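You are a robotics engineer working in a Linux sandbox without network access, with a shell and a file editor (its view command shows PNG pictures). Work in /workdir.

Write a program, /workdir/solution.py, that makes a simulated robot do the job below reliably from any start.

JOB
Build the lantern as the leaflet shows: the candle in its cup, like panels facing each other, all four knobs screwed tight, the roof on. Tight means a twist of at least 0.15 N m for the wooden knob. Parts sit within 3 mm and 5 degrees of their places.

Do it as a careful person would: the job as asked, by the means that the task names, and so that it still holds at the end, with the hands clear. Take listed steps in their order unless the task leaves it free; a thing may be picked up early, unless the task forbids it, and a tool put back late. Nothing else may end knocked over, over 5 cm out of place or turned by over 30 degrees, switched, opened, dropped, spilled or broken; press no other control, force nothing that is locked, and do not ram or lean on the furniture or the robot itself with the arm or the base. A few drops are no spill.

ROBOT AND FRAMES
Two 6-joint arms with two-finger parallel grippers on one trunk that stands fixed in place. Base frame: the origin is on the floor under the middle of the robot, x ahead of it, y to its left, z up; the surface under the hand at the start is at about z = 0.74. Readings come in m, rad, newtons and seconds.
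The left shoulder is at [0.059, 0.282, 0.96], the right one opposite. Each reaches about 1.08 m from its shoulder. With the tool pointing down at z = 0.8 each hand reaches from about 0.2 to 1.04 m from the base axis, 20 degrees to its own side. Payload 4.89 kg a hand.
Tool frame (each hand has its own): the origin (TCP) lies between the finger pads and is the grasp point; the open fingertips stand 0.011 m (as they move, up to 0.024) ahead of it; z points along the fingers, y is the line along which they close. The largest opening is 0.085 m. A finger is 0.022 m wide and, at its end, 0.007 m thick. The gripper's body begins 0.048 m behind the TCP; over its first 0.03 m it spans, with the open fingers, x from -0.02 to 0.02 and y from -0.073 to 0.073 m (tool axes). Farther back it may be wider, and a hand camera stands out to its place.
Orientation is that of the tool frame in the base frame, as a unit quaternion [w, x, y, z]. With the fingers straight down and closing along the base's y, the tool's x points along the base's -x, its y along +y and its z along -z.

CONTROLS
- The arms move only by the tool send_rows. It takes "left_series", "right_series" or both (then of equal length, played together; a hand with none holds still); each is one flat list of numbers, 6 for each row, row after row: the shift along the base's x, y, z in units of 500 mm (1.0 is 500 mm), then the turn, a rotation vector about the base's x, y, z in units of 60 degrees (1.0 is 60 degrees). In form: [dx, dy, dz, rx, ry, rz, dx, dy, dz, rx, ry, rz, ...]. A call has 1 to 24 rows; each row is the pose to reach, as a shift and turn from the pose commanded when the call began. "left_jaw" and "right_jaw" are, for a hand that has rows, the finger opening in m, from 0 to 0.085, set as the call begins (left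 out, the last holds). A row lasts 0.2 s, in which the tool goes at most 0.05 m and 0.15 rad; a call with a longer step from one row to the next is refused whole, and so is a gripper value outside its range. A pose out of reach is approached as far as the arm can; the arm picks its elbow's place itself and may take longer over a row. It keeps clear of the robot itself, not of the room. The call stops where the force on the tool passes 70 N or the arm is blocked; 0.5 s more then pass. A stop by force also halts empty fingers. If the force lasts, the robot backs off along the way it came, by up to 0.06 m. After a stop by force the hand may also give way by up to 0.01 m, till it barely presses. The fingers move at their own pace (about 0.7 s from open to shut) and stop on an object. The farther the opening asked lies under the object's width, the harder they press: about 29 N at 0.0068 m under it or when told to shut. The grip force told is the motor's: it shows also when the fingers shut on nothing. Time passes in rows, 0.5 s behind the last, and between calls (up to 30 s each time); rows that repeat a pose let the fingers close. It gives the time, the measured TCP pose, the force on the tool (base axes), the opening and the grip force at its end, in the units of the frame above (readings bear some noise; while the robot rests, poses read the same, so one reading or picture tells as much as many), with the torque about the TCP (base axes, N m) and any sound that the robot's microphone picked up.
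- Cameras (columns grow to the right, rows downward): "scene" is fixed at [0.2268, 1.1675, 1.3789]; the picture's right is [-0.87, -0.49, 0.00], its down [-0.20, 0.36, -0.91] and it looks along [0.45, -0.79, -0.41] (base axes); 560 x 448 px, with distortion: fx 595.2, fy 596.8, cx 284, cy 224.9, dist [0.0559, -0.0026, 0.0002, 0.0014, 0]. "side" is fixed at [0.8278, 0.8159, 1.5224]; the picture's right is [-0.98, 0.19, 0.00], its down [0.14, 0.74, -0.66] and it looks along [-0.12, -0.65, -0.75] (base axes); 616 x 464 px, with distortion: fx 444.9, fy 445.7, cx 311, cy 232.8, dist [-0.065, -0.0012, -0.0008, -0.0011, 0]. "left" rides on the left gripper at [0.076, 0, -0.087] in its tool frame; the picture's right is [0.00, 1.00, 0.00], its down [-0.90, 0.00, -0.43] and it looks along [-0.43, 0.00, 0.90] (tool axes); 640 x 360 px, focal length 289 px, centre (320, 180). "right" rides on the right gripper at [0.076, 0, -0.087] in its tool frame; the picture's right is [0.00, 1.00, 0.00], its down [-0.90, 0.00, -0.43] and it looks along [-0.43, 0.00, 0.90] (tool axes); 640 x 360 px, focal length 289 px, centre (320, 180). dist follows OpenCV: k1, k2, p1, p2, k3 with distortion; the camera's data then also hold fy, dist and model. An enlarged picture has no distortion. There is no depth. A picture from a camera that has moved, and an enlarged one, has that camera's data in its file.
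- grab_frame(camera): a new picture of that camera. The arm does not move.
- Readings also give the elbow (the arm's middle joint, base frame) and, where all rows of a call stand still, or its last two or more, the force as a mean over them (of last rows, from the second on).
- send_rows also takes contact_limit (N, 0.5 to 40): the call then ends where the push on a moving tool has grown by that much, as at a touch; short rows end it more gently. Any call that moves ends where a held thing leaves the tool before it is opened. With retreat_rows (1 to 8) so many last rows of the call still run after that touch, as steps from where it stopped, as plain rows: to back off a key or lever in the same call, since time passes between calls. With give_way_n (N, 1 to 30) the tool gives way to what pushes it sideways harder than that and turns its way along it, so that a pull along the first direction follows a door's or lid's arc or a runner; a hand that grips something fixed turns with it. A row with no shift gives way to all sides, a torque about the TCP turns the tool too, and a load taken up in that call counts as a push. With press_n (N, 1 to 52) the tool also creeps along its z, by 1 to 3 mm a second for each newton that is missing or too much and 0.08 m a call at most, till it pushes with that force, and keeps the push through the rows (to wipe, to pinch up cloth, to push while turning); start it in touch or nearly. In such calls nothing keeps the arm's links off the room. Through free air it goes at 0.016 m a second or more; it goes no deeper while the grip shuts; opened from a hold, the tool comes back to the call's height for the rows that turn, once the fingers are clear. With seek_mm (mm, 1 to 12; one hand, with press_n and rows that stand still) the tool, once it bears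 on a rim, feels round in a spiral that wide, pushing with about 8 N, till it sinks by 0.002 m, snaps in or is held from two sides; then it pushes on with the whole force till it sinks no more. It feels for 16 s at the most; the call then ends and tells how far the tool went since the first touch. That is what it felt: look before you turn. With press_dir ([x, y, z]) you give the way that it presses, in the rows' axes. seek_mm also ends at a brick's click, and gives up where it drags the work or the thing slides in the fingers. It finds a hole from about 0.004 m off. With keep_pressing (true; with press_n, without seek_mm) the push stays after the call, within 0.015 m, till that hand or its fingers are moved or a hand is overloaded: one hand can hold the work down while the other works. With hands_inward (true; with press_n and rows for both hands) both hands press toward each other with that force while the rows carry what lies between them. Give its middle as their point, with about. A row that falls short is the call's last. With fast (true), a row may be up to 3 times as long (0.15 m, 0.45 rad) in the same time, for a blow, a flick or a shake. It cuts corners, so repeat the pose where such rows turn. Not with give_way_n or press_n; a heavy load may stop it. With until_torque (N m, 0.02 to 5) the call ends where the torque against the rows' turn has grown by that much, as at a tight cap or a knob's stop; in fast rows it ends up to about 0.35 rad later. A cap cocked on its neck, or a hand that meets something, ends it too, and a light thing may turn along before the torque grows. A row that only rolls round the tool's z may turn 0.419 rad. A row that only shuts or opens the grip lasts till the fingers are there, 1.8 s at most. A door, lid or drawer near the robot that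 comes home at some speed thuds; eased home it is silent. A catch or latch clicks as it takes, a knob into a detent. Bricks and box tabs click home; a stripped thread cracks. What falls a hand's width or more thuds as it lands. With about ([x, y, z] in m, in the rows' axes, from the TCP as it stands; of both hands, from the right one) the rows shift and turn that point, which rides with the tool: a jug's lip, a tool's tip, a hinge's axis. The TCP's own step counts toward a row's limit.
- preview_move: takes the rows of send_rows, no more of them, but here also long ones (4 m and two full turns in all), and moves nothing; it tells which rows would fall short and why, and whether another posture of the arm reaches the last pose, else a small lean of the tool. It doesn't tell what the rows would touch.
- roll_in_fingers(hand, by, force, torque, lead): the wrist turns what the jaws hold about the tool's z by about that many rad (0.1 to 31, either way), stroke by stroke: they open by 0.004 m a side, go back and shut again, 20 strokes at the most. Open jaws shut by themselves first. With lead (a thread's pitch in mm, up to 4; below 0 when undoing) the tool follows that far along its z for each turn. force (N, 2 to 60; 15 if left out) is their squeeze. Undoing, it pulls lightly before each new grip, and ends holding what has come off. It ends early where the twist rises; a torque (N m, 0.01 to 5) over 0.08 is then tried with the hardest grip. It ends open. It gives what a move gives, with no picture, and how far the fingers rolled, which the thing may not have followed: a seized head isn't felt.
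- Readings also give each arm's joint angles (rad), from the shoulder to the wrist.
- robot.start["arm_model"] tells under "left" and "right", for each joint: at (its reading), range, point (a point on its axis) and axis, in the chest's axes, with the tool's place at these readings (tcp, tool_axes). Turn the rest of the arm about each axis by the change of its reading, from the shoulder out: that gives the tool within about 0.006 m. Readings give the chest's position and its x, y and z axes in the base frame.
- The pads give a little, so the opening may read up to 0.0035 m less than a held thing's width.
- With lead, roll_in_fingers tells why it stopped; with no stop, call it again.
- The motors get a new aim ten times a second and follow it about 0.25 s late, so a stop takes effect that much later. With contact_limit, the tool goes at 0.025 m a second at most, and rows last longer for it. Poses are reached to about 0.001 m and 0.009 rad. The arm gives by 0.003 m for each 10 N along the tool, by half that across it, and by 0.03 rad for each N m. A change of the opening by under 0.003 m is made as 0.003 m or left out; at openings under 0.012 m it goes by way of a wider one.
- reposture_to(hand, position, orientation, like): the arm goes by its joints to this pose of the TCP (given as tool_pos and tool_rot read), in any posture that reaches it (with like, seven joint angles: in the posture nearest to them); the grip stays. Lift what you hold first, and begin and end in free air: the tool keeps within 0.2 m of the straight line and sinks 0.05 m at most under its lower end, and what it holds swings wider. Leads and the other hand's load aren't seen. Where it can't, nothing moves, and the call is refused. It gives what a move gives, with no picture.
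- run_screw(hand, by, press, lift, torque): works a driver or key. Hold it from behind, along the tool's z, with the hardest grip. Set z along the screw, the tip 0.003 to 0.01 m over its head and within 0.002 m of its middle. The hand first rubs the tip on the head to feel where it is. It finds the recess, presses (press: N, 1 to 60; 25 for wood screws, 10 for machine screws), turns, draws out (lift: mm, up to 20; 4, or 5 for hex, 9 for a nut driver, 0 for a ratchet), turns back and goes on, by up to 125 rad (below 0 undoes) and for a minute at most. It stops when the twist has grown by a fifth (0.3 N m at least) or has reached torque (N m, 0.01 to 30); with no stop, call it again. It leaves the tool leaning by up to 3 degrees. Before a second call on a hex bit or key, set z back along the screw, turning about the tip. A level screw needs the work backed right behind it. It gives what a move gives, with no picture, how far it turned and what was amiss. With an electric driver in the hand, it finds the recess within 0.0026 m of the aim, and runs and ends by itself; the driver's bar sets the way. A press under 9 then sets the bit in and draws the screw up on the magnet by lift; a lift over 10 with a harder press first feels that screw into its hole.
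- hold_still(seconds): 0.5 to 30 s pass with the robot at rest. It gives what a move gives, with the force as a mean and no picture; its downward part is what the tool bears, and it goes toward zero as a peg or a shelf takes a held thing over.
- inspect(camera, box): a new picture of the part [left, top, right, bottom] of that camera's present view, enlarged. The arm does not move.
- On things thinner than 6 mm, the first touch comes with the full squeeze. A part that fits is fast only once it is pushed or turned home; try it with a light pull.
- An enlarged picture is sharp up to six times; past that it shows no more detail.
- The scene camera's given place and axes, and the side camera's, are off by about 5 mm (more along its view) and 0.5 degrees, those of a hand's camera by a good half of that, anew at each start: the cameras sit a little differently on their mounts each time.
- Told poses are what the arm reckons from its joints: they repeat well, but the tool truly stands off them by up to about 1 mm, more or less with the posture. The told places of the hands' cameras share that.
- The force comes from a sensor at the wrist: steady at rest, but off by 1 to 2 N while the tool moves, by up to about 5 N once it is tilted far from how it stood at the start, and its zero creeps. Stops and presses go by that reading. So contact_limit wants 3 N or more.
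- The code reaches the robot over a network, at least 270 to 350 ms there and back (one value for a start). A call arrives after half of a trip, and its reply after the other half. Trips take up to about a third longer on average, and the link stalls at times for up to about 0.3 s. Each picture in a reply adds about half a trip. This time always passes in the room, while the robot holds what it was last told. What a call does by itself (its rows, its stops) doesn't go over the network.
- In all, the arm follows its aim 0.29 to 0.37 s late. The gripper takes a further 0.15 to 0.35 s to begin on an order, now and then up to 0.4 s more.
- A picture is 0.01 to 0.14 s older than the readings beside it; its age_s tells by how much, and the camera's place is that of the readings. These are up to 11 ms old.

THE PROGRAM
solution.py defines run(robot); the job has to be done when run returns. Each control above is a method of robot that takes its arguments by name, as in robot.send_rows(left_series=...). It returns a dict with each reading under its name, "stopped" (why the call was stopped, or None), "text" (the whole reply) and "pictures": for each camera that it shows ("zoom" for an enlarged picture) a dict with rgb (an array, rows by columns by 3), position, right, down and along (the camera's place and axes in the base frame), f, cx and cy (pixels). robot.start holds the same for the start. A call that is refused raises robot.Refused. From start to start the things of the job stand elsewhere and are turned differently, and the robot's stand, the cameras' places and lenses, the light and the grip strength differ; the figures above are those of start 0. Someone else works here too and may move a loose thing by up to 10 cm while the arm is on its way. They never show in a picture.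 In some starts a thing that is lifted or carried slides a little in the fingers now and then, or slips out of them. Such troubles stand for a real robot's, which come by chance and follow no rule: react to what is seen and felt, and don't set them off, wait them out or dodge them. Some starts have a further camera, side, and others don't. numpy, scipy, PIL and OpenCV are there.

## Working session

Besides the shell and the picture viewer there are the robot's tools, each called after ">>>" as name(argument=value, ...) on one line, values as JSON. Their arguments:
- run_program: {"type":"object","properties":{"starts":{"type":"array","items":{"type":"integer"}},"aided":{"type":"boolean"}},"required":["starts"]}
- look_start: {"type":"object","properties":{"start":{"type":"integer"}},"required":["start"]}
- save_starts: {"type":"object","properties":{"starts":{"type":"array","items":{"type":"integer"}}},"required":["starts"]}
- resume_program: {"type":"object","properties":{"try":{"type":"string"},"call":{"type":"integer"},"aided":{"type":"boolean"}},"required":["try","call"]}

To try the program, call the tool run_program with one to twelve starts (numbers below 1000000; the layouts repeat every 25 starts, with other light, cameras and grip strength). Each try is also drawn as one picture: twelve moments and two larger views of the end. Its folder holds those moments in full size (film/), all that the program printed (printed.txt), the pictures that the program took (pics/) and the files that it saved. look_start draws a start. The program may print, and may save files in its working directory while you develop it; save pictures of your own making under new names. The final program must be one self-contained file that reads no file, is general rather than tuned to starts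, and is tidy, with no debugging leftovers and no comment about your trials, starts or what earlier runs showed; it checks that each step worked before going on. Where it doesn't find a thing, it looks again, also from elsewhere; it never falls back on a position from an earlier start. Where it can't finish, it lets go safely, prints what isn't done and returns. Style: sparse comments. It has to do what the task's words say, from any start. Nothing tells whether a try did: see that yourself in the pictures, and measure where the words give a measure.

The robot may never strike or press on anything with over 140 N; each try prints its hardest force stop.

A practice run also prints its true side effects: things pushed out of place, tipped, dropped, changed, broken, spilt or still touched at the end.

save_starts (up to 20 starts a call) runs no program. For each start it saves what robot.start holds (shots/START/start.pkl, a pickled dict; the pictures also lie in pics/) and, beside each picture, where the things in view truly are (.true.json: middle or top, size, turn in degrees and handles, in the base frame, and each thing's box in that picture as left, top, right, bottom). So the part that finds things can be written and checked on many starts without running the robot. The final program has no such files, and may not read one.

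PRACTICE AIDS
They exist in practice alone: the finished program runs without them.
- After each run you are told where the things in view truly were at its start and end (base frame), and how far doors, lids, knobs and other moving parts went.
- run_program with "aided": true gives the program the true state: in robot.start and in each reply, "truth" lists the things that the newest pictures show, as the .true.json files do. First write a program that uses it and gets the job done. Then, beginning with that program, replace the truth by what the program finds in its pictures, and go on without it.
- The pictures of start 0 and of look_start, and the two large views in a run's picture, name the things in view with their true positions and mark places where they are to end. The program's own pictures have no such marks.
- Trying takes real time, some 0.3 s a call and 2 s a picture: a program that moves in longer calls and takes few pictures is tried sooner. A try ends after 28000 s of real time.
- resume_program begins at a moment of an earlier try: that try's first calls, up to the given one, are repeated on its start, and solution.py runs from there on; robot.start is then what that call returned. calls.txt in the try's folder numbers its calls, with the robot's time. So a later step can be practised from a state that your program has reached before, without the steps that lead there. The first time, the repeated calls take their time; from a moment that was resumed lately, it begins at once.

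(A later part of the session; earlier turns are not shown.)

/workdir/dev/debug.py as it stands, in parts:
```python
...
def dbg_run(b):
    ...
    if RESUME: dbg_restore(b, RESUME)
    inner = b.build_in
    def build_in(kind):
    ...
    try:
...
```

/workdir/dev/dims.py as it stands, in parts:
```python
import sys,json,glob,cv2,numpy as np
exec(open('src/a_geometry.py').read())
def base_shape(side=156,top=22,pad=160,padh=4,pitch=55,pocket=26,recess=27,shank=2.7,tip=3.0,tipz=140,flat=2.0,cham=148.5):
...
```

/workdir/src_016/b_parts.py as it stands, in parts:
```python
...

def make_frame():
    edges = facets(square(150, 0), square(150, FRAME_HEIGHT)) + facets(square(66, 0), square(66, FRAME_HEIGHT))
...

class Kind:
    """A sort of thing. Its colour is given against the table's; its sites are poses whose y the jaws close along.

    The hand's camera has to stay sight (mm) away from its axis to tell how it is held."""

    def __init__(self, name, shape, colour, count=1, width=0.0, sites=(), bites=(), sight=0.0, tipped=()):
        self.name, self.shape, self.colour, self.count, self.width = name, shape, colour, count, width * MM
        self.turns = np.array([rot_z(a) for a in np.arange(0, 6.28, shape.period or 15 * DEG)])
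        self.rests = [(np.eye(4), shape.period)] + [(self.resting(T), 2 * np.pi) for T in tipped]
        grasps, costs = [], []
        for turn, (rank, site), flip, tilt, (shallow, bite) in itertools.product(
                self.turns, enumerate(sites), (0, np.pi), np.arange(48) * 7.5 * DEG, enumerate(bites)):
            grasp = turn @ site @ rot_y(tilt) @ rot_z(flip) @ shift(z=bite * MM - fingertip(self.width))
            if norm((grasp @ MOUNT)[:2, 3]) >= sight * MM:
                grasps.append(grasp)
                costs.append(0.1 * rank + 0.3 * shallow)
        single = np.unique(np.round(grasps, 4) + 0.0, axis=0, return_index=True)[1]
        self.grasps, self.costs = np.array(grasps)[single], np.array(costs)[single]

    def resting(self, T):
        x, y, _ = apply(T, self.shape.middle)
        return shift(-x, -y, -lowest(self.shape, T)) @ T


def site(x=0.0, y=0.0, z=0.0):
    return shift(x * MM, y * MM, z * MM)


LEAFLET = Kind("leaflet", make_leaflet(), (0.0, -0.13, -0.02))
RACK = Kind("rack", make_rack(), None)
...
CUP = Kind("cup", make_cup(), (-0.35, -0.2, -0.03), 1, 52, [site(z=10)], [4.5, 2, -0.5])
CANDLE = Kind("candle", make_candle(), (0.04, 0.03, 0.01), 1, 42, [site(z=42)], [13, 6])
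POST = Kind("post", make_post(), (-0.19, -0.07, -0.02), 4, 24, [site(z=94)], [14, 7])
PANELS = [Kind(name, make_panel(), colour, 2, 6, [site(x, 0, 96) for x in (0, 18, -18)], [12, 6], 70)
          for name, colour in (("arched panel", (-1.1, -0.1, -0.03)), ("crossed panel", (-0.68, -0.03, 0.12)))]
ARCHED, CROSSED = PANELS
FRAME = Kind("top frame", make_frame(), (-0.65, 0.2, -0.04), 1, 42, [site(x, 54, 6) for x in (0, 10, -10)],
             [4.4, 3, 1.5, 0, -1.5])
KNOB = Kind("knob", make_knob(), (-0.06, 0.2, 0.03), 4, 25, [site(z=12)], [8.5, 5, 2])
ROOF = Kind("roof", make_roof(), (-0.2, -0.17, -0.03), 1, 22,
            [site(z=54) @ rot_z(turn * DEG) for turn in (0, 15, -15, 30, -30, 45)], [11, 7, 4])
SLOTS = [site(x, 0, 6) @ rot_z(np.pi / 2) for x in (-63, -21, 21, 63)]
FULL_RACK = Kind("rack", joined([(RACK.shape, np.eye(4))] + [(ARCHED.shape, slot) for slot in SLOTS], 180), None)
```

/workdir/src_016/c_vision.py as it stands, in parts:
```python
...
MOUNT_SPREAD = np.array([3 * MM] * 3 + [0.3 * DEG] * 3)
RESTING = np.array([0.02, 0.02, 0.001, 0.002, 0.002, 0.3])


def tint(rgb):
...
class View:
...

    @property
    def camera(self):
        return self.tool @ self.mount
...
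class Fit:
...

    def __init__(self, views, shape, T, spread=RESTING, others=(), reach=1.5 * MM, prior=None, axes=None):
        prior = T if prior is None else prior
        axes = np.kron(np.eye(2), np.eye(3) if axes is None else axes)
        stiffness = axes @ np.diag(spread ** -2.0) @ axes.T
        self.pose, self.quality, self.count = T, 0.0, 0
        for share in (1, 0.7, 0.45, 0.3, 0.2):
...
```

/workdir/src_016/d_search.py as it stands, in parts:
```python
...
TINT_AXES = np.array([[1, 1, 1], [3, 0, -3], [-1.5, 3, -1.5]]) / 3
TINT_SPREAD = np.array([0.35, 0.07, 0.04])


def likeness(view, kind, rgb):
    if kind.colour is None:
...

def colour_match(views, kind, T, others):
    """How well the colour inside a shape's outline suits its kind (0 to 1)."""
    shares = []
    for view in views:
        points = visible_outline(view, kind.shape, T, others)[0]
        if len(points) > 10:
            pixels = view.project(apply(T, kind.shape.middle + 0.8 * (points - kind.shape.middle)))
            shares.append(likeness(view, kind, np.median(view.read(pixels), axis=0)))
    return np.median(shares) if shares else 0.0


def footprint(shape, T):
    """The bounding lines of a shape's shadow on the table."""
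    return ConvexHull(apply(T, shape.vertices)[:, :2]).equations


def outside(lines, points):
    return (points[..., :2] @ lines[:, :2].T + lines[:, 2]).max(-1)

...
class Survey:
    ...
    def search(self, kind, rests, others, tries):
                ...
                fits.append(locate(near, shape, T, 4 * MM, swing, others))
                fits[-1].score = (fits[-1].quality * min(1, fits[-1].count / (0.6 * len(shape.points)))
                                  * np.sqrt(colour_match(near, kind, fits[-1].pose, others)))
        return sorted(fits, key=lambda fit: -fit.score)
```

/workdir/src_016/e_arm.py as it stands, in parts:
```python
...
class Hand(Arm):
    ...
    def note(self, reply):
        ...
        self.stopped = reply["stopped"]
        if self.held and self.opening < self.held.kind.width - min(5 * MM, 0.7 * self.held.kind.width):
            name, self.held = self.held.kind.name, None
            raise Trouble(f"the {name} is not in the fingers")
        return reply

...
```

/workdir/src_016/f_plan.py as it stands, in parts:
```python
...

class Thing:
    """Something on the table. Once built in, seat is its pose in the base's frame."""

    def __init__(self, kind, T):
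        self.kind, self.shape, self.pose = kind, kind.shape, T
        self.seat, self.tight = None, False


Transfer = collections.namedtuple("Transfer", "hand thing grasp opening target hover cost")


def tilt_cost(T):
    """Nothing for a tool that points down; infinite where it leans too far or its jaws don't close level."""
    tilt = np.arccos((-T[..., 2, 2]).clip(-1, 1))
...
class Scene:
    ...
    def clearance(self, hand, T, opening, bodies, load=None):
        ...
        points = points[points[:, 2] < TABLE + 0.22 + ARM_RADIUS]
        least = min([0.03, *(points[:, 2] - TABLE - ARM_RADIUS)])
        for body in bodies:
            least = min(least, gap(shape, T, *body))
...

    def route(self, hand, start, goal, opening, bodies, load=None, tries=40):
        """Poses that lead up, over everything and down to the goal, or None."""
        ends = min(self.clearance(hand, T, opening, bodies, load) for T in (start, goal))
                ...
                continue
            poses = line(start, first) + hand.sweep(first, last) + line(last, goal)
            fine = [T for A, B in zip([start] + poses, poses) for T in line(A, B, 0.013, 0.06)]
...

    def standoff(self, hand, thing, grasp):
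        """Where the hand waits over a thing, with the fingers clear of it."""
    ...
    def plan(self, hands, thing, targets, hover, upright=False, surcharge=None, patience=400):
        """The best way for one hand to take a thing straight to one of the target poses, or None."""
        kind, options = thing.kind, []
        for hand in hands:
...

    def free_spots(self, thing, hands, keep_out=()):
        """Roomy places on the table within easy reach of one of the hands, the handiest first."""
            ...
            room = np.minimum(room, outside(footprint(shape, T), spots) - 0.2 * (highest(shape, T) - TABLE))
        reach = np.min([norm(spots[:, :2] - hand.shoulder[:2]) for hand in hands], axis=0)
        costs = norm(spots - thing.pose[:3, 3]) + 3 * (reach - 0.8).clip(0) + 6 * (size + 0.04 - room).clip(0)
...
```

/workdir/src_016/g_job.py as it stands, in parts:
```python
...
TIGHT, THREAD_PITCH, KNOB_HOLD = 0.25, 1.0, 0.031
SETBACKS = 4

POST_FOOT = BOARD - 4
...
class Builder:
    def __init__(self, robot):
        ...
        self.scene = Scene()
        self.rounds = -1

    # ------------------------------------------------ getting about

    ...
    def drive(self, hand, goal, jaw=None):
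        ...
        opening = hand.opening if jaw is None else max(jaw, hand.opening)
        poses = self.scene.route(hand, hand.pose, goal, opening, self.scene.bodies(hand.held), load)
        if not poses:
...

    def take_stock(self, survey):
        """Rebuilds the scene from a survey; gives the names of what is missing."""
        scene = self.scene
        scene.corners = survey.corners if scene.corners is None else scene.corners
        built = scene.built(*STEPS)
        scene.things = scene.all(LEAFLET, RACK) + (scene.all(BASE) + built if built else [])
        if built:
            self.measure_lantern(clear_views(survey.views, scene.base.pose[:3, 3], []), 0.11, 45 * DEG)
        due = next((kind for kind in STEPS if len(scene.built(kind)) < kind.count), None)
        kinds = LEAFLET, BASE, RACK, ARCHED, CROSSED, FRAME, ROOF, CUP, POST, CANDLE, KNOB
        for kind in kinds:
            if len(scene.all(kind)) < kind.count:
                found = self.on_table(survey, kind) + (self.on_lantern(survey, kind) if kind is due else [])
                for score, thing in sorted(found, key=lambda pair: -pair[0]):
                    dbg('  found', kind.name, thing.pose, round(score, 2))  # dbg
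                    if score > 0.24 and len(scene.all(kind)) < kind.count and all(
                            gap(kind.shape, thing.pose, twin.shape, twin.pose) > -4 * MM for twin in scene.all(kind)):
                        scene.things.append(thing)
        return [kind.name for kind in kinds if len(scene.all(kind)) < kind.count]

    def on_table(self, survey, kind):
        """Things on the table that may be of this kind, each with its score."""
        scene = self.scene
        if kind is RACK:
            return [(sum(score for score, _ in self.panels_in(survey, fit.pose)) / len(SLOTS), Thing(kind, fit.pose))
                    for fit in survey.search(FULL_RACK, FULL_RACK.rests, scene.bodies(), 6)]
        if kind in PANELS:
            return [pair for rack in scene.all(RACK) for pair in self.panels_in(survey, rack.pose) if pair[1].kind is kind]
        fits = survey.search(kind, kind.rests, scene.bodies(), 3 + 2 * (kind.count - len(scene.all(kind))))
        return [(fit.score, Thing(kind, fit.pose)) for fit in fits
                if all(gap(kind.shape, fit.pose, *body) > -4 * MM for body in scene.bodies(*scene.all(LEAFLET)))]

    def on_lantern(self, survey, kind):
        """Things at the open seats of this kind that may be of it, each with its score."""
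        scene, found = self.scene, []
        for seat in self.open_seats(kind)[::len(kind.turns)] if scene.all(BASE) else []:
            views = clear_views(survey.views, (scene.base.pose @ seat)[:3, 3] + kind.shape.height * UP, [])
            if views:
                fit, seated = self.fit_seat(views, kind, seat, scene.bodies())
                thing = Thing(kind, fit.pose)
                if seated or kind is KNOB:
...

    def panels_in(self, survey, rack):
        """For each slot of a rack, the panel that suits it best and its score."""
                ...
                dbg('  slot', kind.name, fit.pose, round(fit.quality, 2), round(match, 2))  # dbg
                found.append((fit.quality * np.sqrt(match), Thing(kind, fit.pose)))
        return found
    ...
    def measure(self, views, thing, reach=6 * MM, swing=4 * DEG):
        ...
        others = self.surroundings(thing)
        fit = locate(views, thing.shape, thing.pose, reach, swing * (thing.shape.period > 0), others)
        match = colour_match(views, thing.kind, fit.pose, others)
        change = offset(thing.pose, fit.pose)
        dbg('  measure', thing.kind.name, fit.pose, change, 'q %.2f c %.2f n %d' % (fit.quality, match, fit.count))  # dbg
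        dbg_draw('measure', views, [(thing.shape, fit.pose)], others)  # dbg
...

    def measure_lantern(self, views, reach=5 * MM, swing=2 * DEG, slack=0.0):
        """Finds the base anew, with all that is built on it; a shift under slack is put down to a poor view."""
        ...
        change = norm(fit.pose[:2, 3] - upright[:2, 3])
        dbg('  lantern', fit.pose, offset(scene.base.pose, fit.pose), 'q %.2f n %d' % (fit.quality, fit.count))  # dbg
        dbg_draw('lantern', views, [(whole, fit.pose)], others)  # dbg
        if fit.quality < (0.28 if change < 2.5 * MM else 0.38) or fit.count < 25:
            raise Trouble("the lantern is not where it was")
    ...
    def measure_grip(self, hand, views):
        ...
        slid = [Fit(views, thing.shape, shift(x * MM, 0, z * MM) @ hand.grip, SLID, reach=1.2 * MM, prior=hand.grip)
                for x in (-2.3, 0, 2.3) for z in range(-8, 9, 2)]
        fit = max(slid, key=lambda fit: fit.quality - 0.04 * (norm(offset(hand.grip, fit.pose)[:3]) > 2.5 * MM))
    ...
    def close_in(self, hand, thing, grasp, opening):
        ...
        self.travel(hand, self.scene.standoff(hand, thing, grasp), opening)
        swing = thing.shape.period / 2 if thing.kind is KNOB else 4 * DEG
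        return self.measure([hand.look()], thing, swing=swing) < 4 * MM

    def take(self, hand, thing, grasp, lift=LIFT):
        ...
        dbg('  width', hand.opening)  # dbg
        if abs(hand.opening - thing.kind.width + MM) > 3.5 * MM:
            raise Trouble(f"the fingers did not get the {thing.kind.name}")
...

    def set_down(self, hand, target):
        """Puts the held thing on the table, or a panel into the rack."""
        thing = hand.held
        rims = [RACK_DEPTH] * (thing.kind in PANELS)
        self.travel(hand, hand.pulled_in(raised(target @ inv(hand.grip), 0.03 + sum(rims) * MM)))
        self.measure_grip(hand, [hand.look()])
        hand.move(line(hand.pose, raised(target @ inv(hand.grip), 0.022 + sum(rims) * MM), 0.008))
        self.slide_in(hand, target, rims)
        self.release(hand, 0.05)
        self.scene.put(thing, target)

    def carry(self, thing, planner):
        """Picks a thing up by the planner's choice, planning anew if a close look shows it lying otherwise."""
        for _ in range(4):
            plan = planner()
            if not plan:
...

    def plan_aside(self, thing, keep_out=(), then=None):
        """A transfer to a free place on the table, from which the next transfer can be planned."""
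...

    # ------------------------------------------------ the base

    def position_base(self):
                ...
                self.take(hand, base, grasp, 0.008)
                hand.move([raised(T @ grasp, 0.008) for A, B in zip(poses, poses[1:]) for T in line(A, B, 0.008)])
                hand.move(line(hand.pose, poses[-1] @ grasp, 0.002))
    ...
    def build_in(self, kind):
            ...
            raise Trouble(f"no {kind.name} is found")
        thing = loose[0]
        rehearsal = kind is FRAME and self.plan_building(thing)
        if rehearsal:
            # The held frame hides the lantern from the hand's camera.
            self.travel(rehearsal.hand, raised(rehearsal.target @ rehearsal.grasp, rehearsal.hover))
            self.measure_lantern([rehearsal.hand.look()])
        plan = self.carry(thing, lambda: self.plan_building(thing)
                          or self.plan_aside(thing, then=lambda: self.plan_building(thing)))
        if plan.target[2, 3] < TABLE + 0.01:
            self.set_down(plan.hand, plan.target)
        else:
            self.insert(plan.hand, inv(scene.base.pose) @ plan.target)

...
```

View /workdir/m1.png

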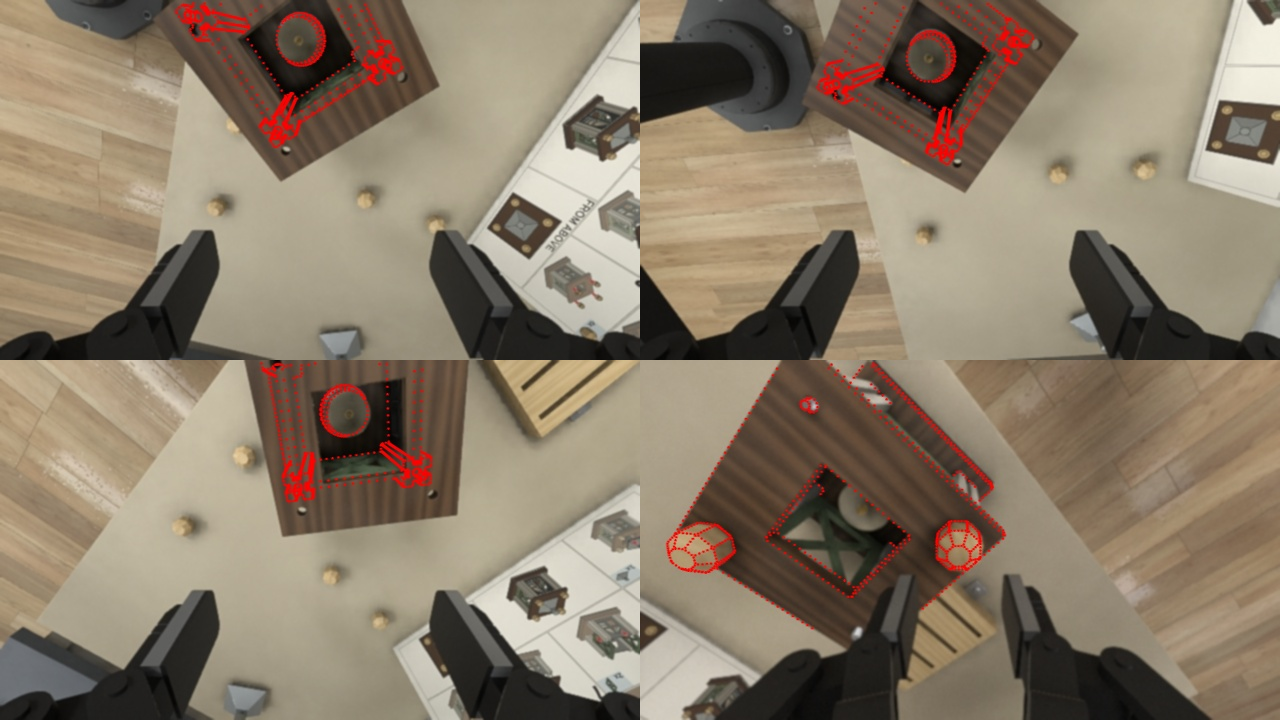

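```bash
cd /workdir && cat > /tmp/e5.py <<'EOF'
exec(open('dev/ed.py').read())
B='b_parts.py'
sub(B,'''def make_frame():''','''def make_flat_panel(windows):
    """A panel as it shows when it lies on its face: its border, and the outlines of its windows."""
    plain = make_panel()
    border = [box(xs, (-3, 3), (0, PANEL_HEIGHT)) for xs in ((-46.5, -30), (30, 46.5))]
    border += [box((-30, 30), (-3, 3), zs) for zs in ((0, 12), (93, PANEL_HEIGHT))]
    shape = Shape(border, [edge for window in windows for side in (1, -1)
                           for edge in loop(np.array([(side * x, 3, z) for x, z in window]))], spacing=5, period=180)
    outer = np.abs(plain.tangents[:, 1]) < 0.5
    shape.points = np.vstack([shape.points, plain.points[outer]])
    shape.tangents = np.vstack([shape.tangents, plain.tangents[outer]])
    return shape


def make_frame():''')
between(B,'class Kind:','def site(','''class Kind:
    """A sort of thing. Its colour is given against the table's; its sites are poses whose y the jaws close along.

    The hand's camera has to stay sight (mm) away from its axis to tell how it is held. Tipped are the ways in which it
    may lie, the first with its top toward the robot. A kind with a role is another form of that kind."""

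    def __init__(self, name, shape, colour, count=1, width=0.0, sites=(), bites=(), sight=0.0, tipped=(), role=None):
        self.name, self.shape, self.colour, self.count, self.width = name, shape, colour, count, width * MM
        self.role = role or self
        self.turns = np.array([rot_z(a) for a in np.arange(0, 6.28, shape.period or 15 * DEG)])
        self.upright = [(np.eye(4), shape.period)] * (role is None)
        self.tipped = [(self.resting(T), shape.period if T[2, 2] < -0.9 else 2 * np.pi) for T in tipped]
        grasps, costs = [], []
        for turn, (rank, site), flip, tilt, (shallow, bite) in itertools.product(
                self.turns, enumerate(sites), (0, np.pi), np.arange(48) * 7.5 * DEG, enumerate(bites)):
            grasp = turn @ site @ rot_y(tilt) @ rot_z(flip) @ shift(z=bite * MM - fingertip(self.width))
            if norm((grasp @ MOUNT)[:2, 3]) >= sight * MM:
                grasps.append(grasp)
                costs.append(0.1 * rank + 0.3 * shallow)
        single = np.unique(np.round(grasps, 4) + 0.0, axis=0, return_index=True)[1]
        self.grasps, self.costs = np.array(grasps)[single], np.array(costs)[single]

    def resting(self, T):
        x, y, _ = apply(T, self.shape.middle)
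        return shift(-x, -y, -lowest(self.shape, T)) @ T


''')
sub(B,'''LEAFLET = Kind(''','''ON_SIDE = rot_y(-np.pi / 2)
LEAFLET = Kind(''')
sub(B,'[site(z=42)], [13, 6])','[site(z=42)], [13, 6], tipped=[ON_SIDE])')
sub(B,'[site(z=94)], [14, 7])','[site(z=94)], [14, 7, 3], tipped=[ON_SIDE])')
sub(B,'[site(z=12)], [8.5, 5, 2])','[site(z=12)], [8.5, 5, 2],\n            tipped=[ON_SIDE, rot_y(np.pi)])')
sub(B,'''ARCHED, CROSSED = PANELS
''','''ARCHED, CROSSED = PANELS
ARCHES = [[(3, 12), (30, 12), (30, 45), (3, 45)], [(3, 51), (30, 51), (25, 67.5), (15, 82), (3, 91)]]
CROSS = [[(30, 19), (30, 86), (5.3, 52.5)], [(24.7, 93), (0, 59.5), (0, 93)], [(24.7, 12), (0, 45.5), (0, 12)]]
FLAT = {kind: Kind(kind.name, make_flat_panel(windows), kind.colour, 2, 16.5, [site(38.25, 0, z) @ rot_z(np.pi / 2)],
                   [1.5, -2, -5.5, -8.5], tipped=[ON_SIDE @ rot_z(-np.pi / 2)], role=kind)
        for kind, windows, z in ((ARCHED, ARCHES, 29), (CROSSED, CROSS, 52.5))}
''')
C='c_vision.py'
sub(C,'''        stiffness = axes @ np.diag(spread ** -2.0) @ axes.T
''','''        stiffness = np.diag(spread ** -2.0)
        stiffness[3:, 3:] += (not shape.period) * 1e6 * np.outer(T[:3, 2], T[:3, 2])
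''')
sub(C,', prior=None, axes=None):',', prior=None):')
sub(C,'''        axes = np.kron(np.eye(2), np.eye(3) if axes is None else axes)
''','')
sub(C,'''RESTING = np.array([0.02, 0.02, 0.001, 0.002, 0.002, 0.3])
''','''RESTING = np.array([0.02, 0.02, 0.001, 0.002, 0.002, 0.3])
PERCHED = np.array([0.02, 0.02, 0.004, 0.06, 0.06, 0.3])
''')
D='d_search.py'
between(D,'def colour_match(','def footprint(','''def colour_match(views, kind, T, others):
    """How well the colour inside a shape's outline suits its kind (0 to 1)."""
    shape, shares = kind.role.shape, []
    for view in views:
        points = visible_outline(view, shape, T, others)[0]
        if len(points) > 10:
            pixels = view.project(apply(T, shape.middle + 0.8 * (points - shape.middle)))
            shares.append(likeness(view, kind, np.median(view.read(pixels), axis=0)))
    return np.median(shares) if shares else 0.0


def score(views, kind, fit, others):
    """How surely a fit shows a thing of this kind, from its edges and its colour."""
    shown = min(1, fit.count / (0.6 * len(kind.shape.points)))
    return fit.quality * shown * np.sqrt(colour_match(views, kind, fit.pose, others))


''')
sub(D,'''                fits[-1].score = (fits[-1].quality * min(1, fits[-1].count / (0.6 * len(shape.points)))
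                                  * np.sqrt(colour_match(near, kind, fits[-1].pose, others)))
        return sorted(fits, key=lambda fit: -fit.score)
''','''                fits[-1].score = score(near, kind, fits[-1], others)
        return fits

    def search_near(self, kind, place, others, tries=12):
        """The best fits of a kind round a place, where it may lean on other things or lie on top of them."""
        shape, guesses, fits = kind.shape, [], []
        tops = {round(apply(T, solid)[:, 2].max(), 2) for body, T in others for solid in body.solids
                if outside(footprint(body, T), place) < 0.09 and body is not LEAFLET.shape}
        step = np.clip(shape.radius / 12, 3 * MM, 6 * MM)
        for level in tops | {TABLE}:
            middle = np.r_[place[:2], level]
            views = clear_views(self.views, middle + 0.02 * UP, others, 4) or clear_views(self.views, middle, [], 4)
            for (rest, period), tilt in itertools.product(kind.upright + kind.tipped, TILTS[:1 + 18 * (step > 3 * MM)]):
                width = norm(apply(rest, shape.vertices)[:, :2]).max()
                turns = np.linspace(0, period, 1 + int(period * width / (2.2 * step)), endpoint=False)
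                poses = [shift(*middle) @ kind.resting(tilt @ rot_z(turn) @ rest) for turn in turns]
                T, merit = best_guess(views, shape, poses, grid(0.06, step), step, [])
                if all(gap(shape, T, *body) > -8 * MM for body in others):
                    guesses.append((merit * np.sqrt(colour_match(views, kind, T, others)), T))
        for _, T in sorted(guesses, key=lambda guess: -guess[0])[:tries]:
            views = clear_views(self.views, apply(T, shape.middle), others) or clear_views(self.views, T[:3, 3], [])
            for share in (0.7, 0.4, 0.25):
                about = shift(*apply(T, shape.middle))
                poses = [about @ pose(turn=share * 1.5 * step / shape.radius * turn) @ inv(about) @ T for turn in CUBE]
                T = best_guess(views, shape, poses, share * step * box(*[range(-2, 3)] * 3), share * step, others)[0]
            fits.append(Fit(views, shape, T, PERCHED, others, 2.5 * MM))
            fits[-1].score = score(views, kind, fits[-1], others)
        return fits
''')
sub(D,'''TINT_SPREAD = np.array([0.35, 0.07, 0.04])
''','''TINT_SPREAD = np.array([0.35, 0.07, 0.04])
TILTS = [pose(turn=turn) for turn in np.vstack([np.zeros(3), ring(9 * DEG, 0, 6), ring(18 * DEG, 0, 12)])]
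CUBE = box(*[(0, -1, 1)] * 3)
''')
E='e_arm.py'
sub(E,'''        if self.held and self.opening < self.held.kind.width - min(5 * MM, 0.7 * self.held.kind.width):
            name, self.held = self.held.kind.name, None
            raise Trouble(f"the {name} is not in the fingers")
''','''        if self.held and self.opening < self.held.form.width - min(5 * MM, 0.7 * self.held.form.width):
            lost, self.held = self.held, None
            lost.pose = self.pose @ self.grip
            raise Trouble(f"the {lost.kind.name} slipped out of the fingers")
''')
F='f_plan.py'
between(F,'class Thing:','Transfer =','''class Thing:
    """Something on the table, in the form that it is seen and held by. Once built in, seat is its pose on the base."""

    def __init__(self, form, T, spread=RESTING):
        self.kind, self.form, self.pose, self.spread = form.role, form, T, spread
        self.seat, self.tight, self.moves = None, False, 0

    @property
    def shape(self):
        return self.form.shape


''')
sub(F,'thing.kind.width','thing.form.width',0)
sub(F,'kind, options = thing.kind, []','kind, options = thing.form, []')
sub(F,'''        least = min([0.03, *(points[:, 2] - TABLE - ARM_RADIUS)])
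''','''        least = min([lowest(load[0], T @ load[1]) - TABLE if load else 1, 0.03, *(points[:, 2] - TABLE - ARM_RADIUS)])
''')
sub(F,'''    def route(self, hand, start, goal, opening, bodies, load=None, tries=40):
        """Poses that lead up, over everything and down to the goal, or None."""''','''    def room_at(self, spots, bodies, berth=0.0):
        """How far these places on the table are from its edge and from the bodies, tall ones given a berth."""
        room = np.minimum(spots[..., :2] - self.corners[0], self.corners[1] - spots[..., :2]).min(-1)
        for shape, T in bodies:
            room = np.minimum(room, outside(footprint(shape, T), spots) - berth * (highest(shape, T) - TABLE))
        return room

    def detour(self, hand, sweep, bodies, load):
        """The sweep, bent so that its load passes over bare table rather than over other things."""
        middles = np.array([apply(T @ load[1], load[0].middle) for T in sweep])
        a, b, t = middles[0], middles[-1], np.linspace(0, 1, len(sweep))[:, None]
        bows = grid(0.32, 0.08)[:, None]
        ways = (a + (b - a) * t * t * (3 - 2 * t) + 3 * t * (1 - t) * ((1 - t) * bows[:, None] + t * bows)).reshape(-1, len(t), 3)
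        size = norm(load[0].vertices[:, :2]).max() + 0.04
        reach = norm(CELLS[..., :2] - hand.shoulder[:2]) - max(0.85, *norm(middles[:, :2] - hand.shoulder[:2]))
        toll = 1 + 10 * (1 - self.room_at(CELLS, bodies) / size).clip(0, 1.5) + 500 * reach.clip(0)
        tolls = ndimage.map_coordinates(toll, np.moveaxis(ways[..., :2] - CELLS[0, 0, :2], -1, 0) / CELL, order=0, cval=50)
        way = ways[(norm(np.diff(ways, axis=1)) * (tolls[:, 1:] + tolls[:, :-1])).sum(1).argmin()]
        return [shift(*(place - middle)[:2]) @ T for place, middle, T in zip(way, middles, sweep)]

    def route(self, hand, start, goal, opening, bodies, load=None, tries=40, careful=False):
        """Poses that lead up, over everything and down to the goal, or None; a careful route is slow and may detour."""''')
between(F,'''            poses = line(start, first) + hand.sweep''','    def standoff(','''            sweeps = [hand.sweep(first, last)]
            if careful and len(sweeps[0]) > 2 and attempt < 4:
                sweeps.insert(0, self.detour(hand, subdivided([first] + sweeps[0], 0.013, 0.05), bodies, load))
            for sweep in sweeps:
                poses = line(start, first) + sweep + line(last, goal)
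                fine = subdivided([start] + poses, 0.015, 0.06)
                if self.room_along(hand, fine, opening, bodies, load, needed) >= needed:
                    return fine if careful else poses
        return None

''')
between(F,'    def free_spots(','        reach = np.min([norm(spots','''    def free_spots(self, thing, rest, hands, keep_out=()):
        """Roomy places on the table within easy reach of one of the hands, the handiest first."""
        size = norm(apply(rest, thing.shape.vertices)[:, :2]).max()
        spots = CELLS[::5, ::5].reshape(-1, 3)
        room = self.room_at(spots, self.bodies(thing) + list(keep_out), 0.2)
''')
open('src/a_geometry.py','a').write('''

def subdivided(poses, step, turn=0.11):
    """The way through these poses (the first left out) in short steps."""
    return [T for A, B in itertools.pairwise(poses) for T in line(A, B, step, turn)]
''')
G='g_job.py'
sub(G,'self.scene.bodies(hand.held), load)','self.scene.bodies(hand.held), load,\n                                 careful=bool(load))')
sub(G,"        self.rounds = -1\n","        self.rounds = -1\n        self.last_seen = []\n")
between(G,'    def take_stock(','    def panels_in(','''    def take_stock(self, survey):
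        """Rebuilds the scene from a survey; gives the names of what is missing."""
        scene = self.scene
        scene.corners = survey.corners if scene.corners is None else scene.corners
        self.last_seen += scene.loose(*STEPS)
        built = scene.built(*STEPS)
        scene.things = scene.all(LEAFLET, RACK) + (scene.all(BASE) + built if built else [])
        if built:
            views = clear_views(survey.views, scene.base.pose[:3, 3], [], 12) or survey.views
            self.measure_lantern(views[::-1][:8], 0.11, 45 * DEG, least=0.2)
        found = {kind: [] for kind in (LEAFLET, BASE, RACK, ARCHED, CROSSED, FRAME, ROOF, CUP, POST, CANDLE, KNOB)}
        for look, least in ((self.standing, SURE), (self.on_lantern, SURE), (self.toppled, SURE), (self.perched, LIKELY)):
            for kind in found:
                if scene.lacks(kind):
                    found[kind] += look(survey, kind)
                for merit, thing in sorted(found[kind], key=lambda pair: -pair[0]):
                    if merit > least and scene.lacks(kind) and scene.has_room_for(thing):
                        scene.things.append(thing)
                    if look == self.standing and merit > 0.1 or thing in scene.things[-1:]: dbg('  found', kind.name, thing.pose, look.__name__, round(merit, 2))  # dbg
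        missing = [kind for kind in found if scene.lacks(kind)]
        self.last_seen = [thing for thing in self.last_seen if thing.kind in missing]
        return [kind.name for kind in missing]

    def standing(self, survey, kind):
        """Things that may be of this kind and stand as at the start, each with its score."""
        scene = self.scene
        if kind is RACK:
            return [(np.mean([0] + [merit for merit, _ in self.panels_in(survey, fit.pose)]) + 0.1, Thing(kind, fit.pose))
                    for fit in survey.search(FULL_RACK, FULL_RACK.upright, scene.bodies(), 6)]
        if kind in PANELS:
            return [pair for rack in scene.all(RACK) for pair in self.panels_in(survey, rack.pose) if pair[1].kind is kind]
        return [(fit.score, Thing(kind, fit.pose))
                for fit in survey.search(kind, kind.upright, scene.bodies(), 3 + 2 * scene.lacks(kind))]

    def on_lantern(self, survey, kind):
        """The same for the open seats, if it is this kind's turn."""
        scene, found = self.scene, []
        if scene.all(BASE) and kind is next((due for due in STEPS if len(scene.built(due)) < due.count), None):
            for seat in self.open_seats(kind)[::len(kind.turns)]:
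                views = clear_views(survey.views, (scene.base.pose @ seat)[:3, 3] + kind.shape.height * UP, []) or survey.views
                fit, seated = self.fit_seat(views, kind, seat, scene.bodies())
                thing = Thing(kind, fit.pose, PERCHED)
                if seated or kind is KNOB:
                    scene.seat(thing, seat, fit.pose)
                found.append((score(views, kind, fit, scene.bodies()) - 0.08, thing))
        return found

    def toppled(self, survey, kind):
        """The same for things that have fallen on the table."""
        ways = [(kind, kind.upright), (FLAT[kind], FLAT[kind].tipped)] if kind in PANELS else [(kind, kind.tipped)]
        return [(fit.score, Thing(form, fit.pose))
                for form, rests in ways for fit in survey.search(form, rests, self.scene.bodies(), 6)]

    def perched(self, survey, kind):
        """The same for things that have come to rest on others, near where they were last."""
        places = [apply(lost.pose, lost.shape.middle) for lost in self.last_seen if lost.kind is kind
                  and all(norm(lost.pose[:3, 3] - twin.pose[:3, 3]) > 0.01 for twin in self.scene.all(kind))]
        return [(fit.score, Thing(form, fit.pose, PERCHED)) for place in places[:2]
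                for form in {kind, FLAT.get(kind, kind)} for fit in survey.search_near(form, place, self.scene.bodies())]

''')
sub(G,'found.append((fit.quality * np.sqrt(match), Thing(kind, fit.pose)))','found.append((1.25 * fit.quality * np.sqrt(match), Thing(kind, fit.pose)))')
sub(F,'''    @property
    def base(self):''','''    def lacks(self, kind):
        return kind.count - len(self.all(kind))

    def has_room_for(self, thing):
        """Whether a thing can be there beside the others; parts may sit in the rack and in the lantern."""
        hosts = self.all(LEAFLET) + self.all(RACK) * (thing.kind in PANELS)
        if thing.spread is PERCHED:
            hosts += [part for part in self.all(BASE) + self.built(CUP, POST, FRAME) if part.kind is not thing.kind]
        return all(gap(thing.shape, thing.pose, *body) > -4 * MM for body in self.bodies(*hosts))

    @property
    def base(self):''')
sub(G,'''        fit = locate(views, thing.shape, thing.pose, reach, swing * (thing.shape.period > 0), others)
        match = colour_match(views, thing.kind, fit.pose, others)
''','''        swing *= bool(thing.shape.period) or lean(thing.pose) > 0.5
        fit = locate(views, thing.shape, thing.pose, reach, swing, others, thing.spread)
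''')
sub(G,"'q %.2f c %.2f n %d' % (fit.quality, match, fit.count)","'q %.2f n %d' % (fit.quality, fit.count)")
sub(G,'swing=2 * DEG, slack=0.0):','swing=2 * DEG, slack=0.0, least=0.28):')
sub(G,'fit.quality < (0.28 if change < 2.5 * MM else 0.38)','fit.quality < least + 0.1 * (change > 2.5 * MM)')
sub(G,'for z in range(-8, 9, 2)]','for z in range(-12, 13, 2)]')
sub(G,'thing.kind.width','thing.form.width',0)
sub(G,'''        swing = thing.shape.period / 2 if thing.kind is KNOB else 4 * DEG
        return''','''        swing = thing.shape.period / 2 if thing.kind is KNOB else 4 * DEG
        return''')
sub(G,'''        hand.set_jaw(thing.form.width + 0.009)
''','''        hand.set_jaw(thing.form.width + 0.009)
        if thing.form is not thing.kind:
            hand.move(line(hand.pose, hand.pose @ shift(z=-0.016), 0.005))
''')
between(G,'    def set_down(','    def carry(','''    def set_down(self, hand, target):
        """Puts the held thing on the table, or a panel back into the rack."""
        thing = hand.held
        rims = [RACK_DEPTH] * (thing.kind in PANELS and lowest(thing.shape, target) > TABLE + 3 * MM)
        self.travel(hand, hand.pulled_in(raised(target @ inv(hand.grip), 0.03 + sum(rims) * MM)))
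        self.measure_grip(hand, [hand.look()])
        hand.move(line(hand.pose, raised(target @ inv(hand.grip), 0.022 + sum(rims) * MM), 0.008, 0.04))
        hand.square_up(target @ inv(hand.grip))
        self.slide_in(hand, target, rims)
        self.release(hand, 0.05)
        self.scene.put(thing, target)
        if lean(target) < 0.5:
            thing.form = thing.kind

''')
between(G,'    def plan_aside(','    # ------------------------------------------------ the base','''    def plan_aside(self, thing, keep_out=(), then=None, rest=np.eye(4), turns=range(0, 360, 15)):
        """A transfer to a free place on the table, from which the next transfer can be planned."""
        scene, start = self.scene, thing.pose
        for spot in scene.free_spots(thing, rest, self.hands, keep_out):
            plan = scene.plan(self.hands, thing, [shift(*spot) @ rot_z(turn * DEG) @ rest for turn in turns], 0.03, patience=100)
            if plan and then:
                thing.pose = plan.target
                plan = then() and plan
                thing.pose = start
            if plan:
                return plan
        return None

    def plan_righting(self, thing):
        """A transfer that stands a fallen thing up, or else one that lays it ready for that."""
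        return self.plan_aside(thing) or self.plan_aside(thing, rest=thing.form.tipped[0][0], turns=range(-30, 31, 15))

''')
between(G,'''        thing = loose[0]
''','    def aim(','''        thing = loose[0]
        thing.moves += 1
        if thing.moves > 5:
            raise Trouble(f"the {kind.name} cannot be brought to the lantern")
        rehearsal = kind is FRAME and thing.spread is RESTING and self.plan_building(thing)
        if rehearsal:
            # The held frame hides the lantern from the hand's camera.
            self.travel(rehearsal.hand, raised(rehearsal.target @ rehearsal.grasp, rehearsal.hover))
            self.measure_lantern([rehearsal.hand.look()])
        plan = self.carry(thing, lambda: self.plan_righting(thing) if lean(thing.pose) > 45 * DEG else (
            self.plan_building(thing) or self.plan_aside(thing, then=lambda: self.plan_building(thing))))
        if lowest(thing.shape, plan.target) < TABLE + 0.01:
            thing.spread = RESTING
            self.set_down(plan.hand, plan.target)
        else:
            self.insert(plan.hand, inv(scene.base.pose) @ plan.target)

''')
sub(G,"hand.move([raised(T @ grasp, 0.008) for A, B in zip(poses, poses[1:]) for T in line(A, B, 0.008)])","hand.move([raised(T @ grasp, 0.008) for T in subdivided(poses, 0.008)])")
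sub(G,"SETBACKS = 4\n","SURE, LIKELY = 0.36, 0.26\nSETBACKS = 4\n")
EOF
python3 /tmp/e5.py && cat >> dev/debug.py <<'EOF'
INJECT = {}
def dbg_inject(b):
    """INJECT[start] = [(kind name, nth long carry, share of the level way, tilt deg, tilt heading)]"""
    m = re.search(r'start(\d+)', os.getcwd())
    todo = list(INJECT.get(int(m[1]) if m else None, INJECT.get(None, [])))
    dbg('cwd', os.getcwd(), todo)
    seen = collections.Counter(); move = Hand.move
    def dropping(h, poses, **o):
        if h.held and 'jaw' in o and norm(poses[-1][:2, 3] - h.pose[:2, 3]) > 0.08:
            name = h.held.kind.name; seen[name] += 1
            for ev in todo:
                if ev[:2] == (name, seen[name]):
                    d = np.cumsum([0] + [norm(A[:2, 3] - B[:2, 3]) for A, B in zip(poses, poses[1:])])
                    k = int(np.searchsorted(d, ev[2] * d[-1] if ev[2] > 0 else d[-1] + ev[2]))
                    move(h, poses[:k]); rest = poses[k:k + 4]
                    if ev[3]:
                        T = moved(h.pose, [0, 0, 0, *(ev[3] * DEG * np.r_[heading_vector(ev[4] * DEG), 0])])
                        move(h, line(h.pose, T)); rest = [h.pose] * 3
                    t, h.held = h.held, None
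                    dbg('INJECT', name, h.pose @ h.grip)
                    h.follow(rest, jaw=t.form.width + 0.012); h.held = t; h.set_jaw(0)
        return move(h, poses, **o)
    Hand.move = dropping
EOF
sed -i 's/^    inner = b.build_in$/    dbg_inject(b); inner = b.build_in/' dev/debug.py; (python3 dev/mock.py 1 12 & python3 dev/stock.py 014_start12 2>&1 | tail -5; wait)
```

```text
1 ok cpu 17 rows 2167 base (739.7 -16.9 740.0|-122.0 t0.0) str 0.1 pulls 3 blk ['cup'] staged ['cup', 'knob'] maxcost 3.36
Traceback (most recent call last):
  File "/workdir/dev/stock.py", line 21, in <module>
    out+=' %s %.2f/%.2f'%(k.name[:4],min(ok+[9]),max(no+[0]))
                                     ~~~^^^^^^^^
TypeError: '<' not supported between instances of 'int' and 'str'
12 ok cpu 17 rows 2169 base (723.1 -4.5 740.0|-92.2 t0.0) str 0.0 pulls 3 blk ['knob'] staged ['knob', 'cup'] maxcost 0.83
```

```bash
cd /workdir && ls && wc -l src/*.py dev/*.py
```

```text
build.py
dev
exp
lay.py
lg.py
m1.png
m2.png
mont.py
pics
runs
shots
sm.py
solution.py
src
src_016
start0
   229 src/a_geometry.py
   187 src/b_parts.py
   289 src/c_vision.py
   130 src/d_search.py
   165 src/e_arm.py
   319 src/f_plan.py
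   587 src/g_job.py
    20 dev/cal.py
    20 dev/cal2.py
    27 dev/common.py
    80 dev/debug.py
   105 dev/dims.py
    39 dev/dims2.py
    17 dev/dims3.py
    34 dev/dims4.py
    26 dev/dims5.py
    20 dev/dims6.py
     4 dev/ed.py
    37 dev/ex_lib.py
    20 dev/find.py
    33 dev/gripset.py
    17 dev/griptest.py
    41 dev/kin.py
    16 dev/leaf.py
    47 dev/mock.py
    25 dev/ortho.py
     7 dev/pads.py
    16 dev/scores.py
    51 dev/shapes0.py
    14 dev/steps.py
    22 dev/stock.py
  2644 total
```

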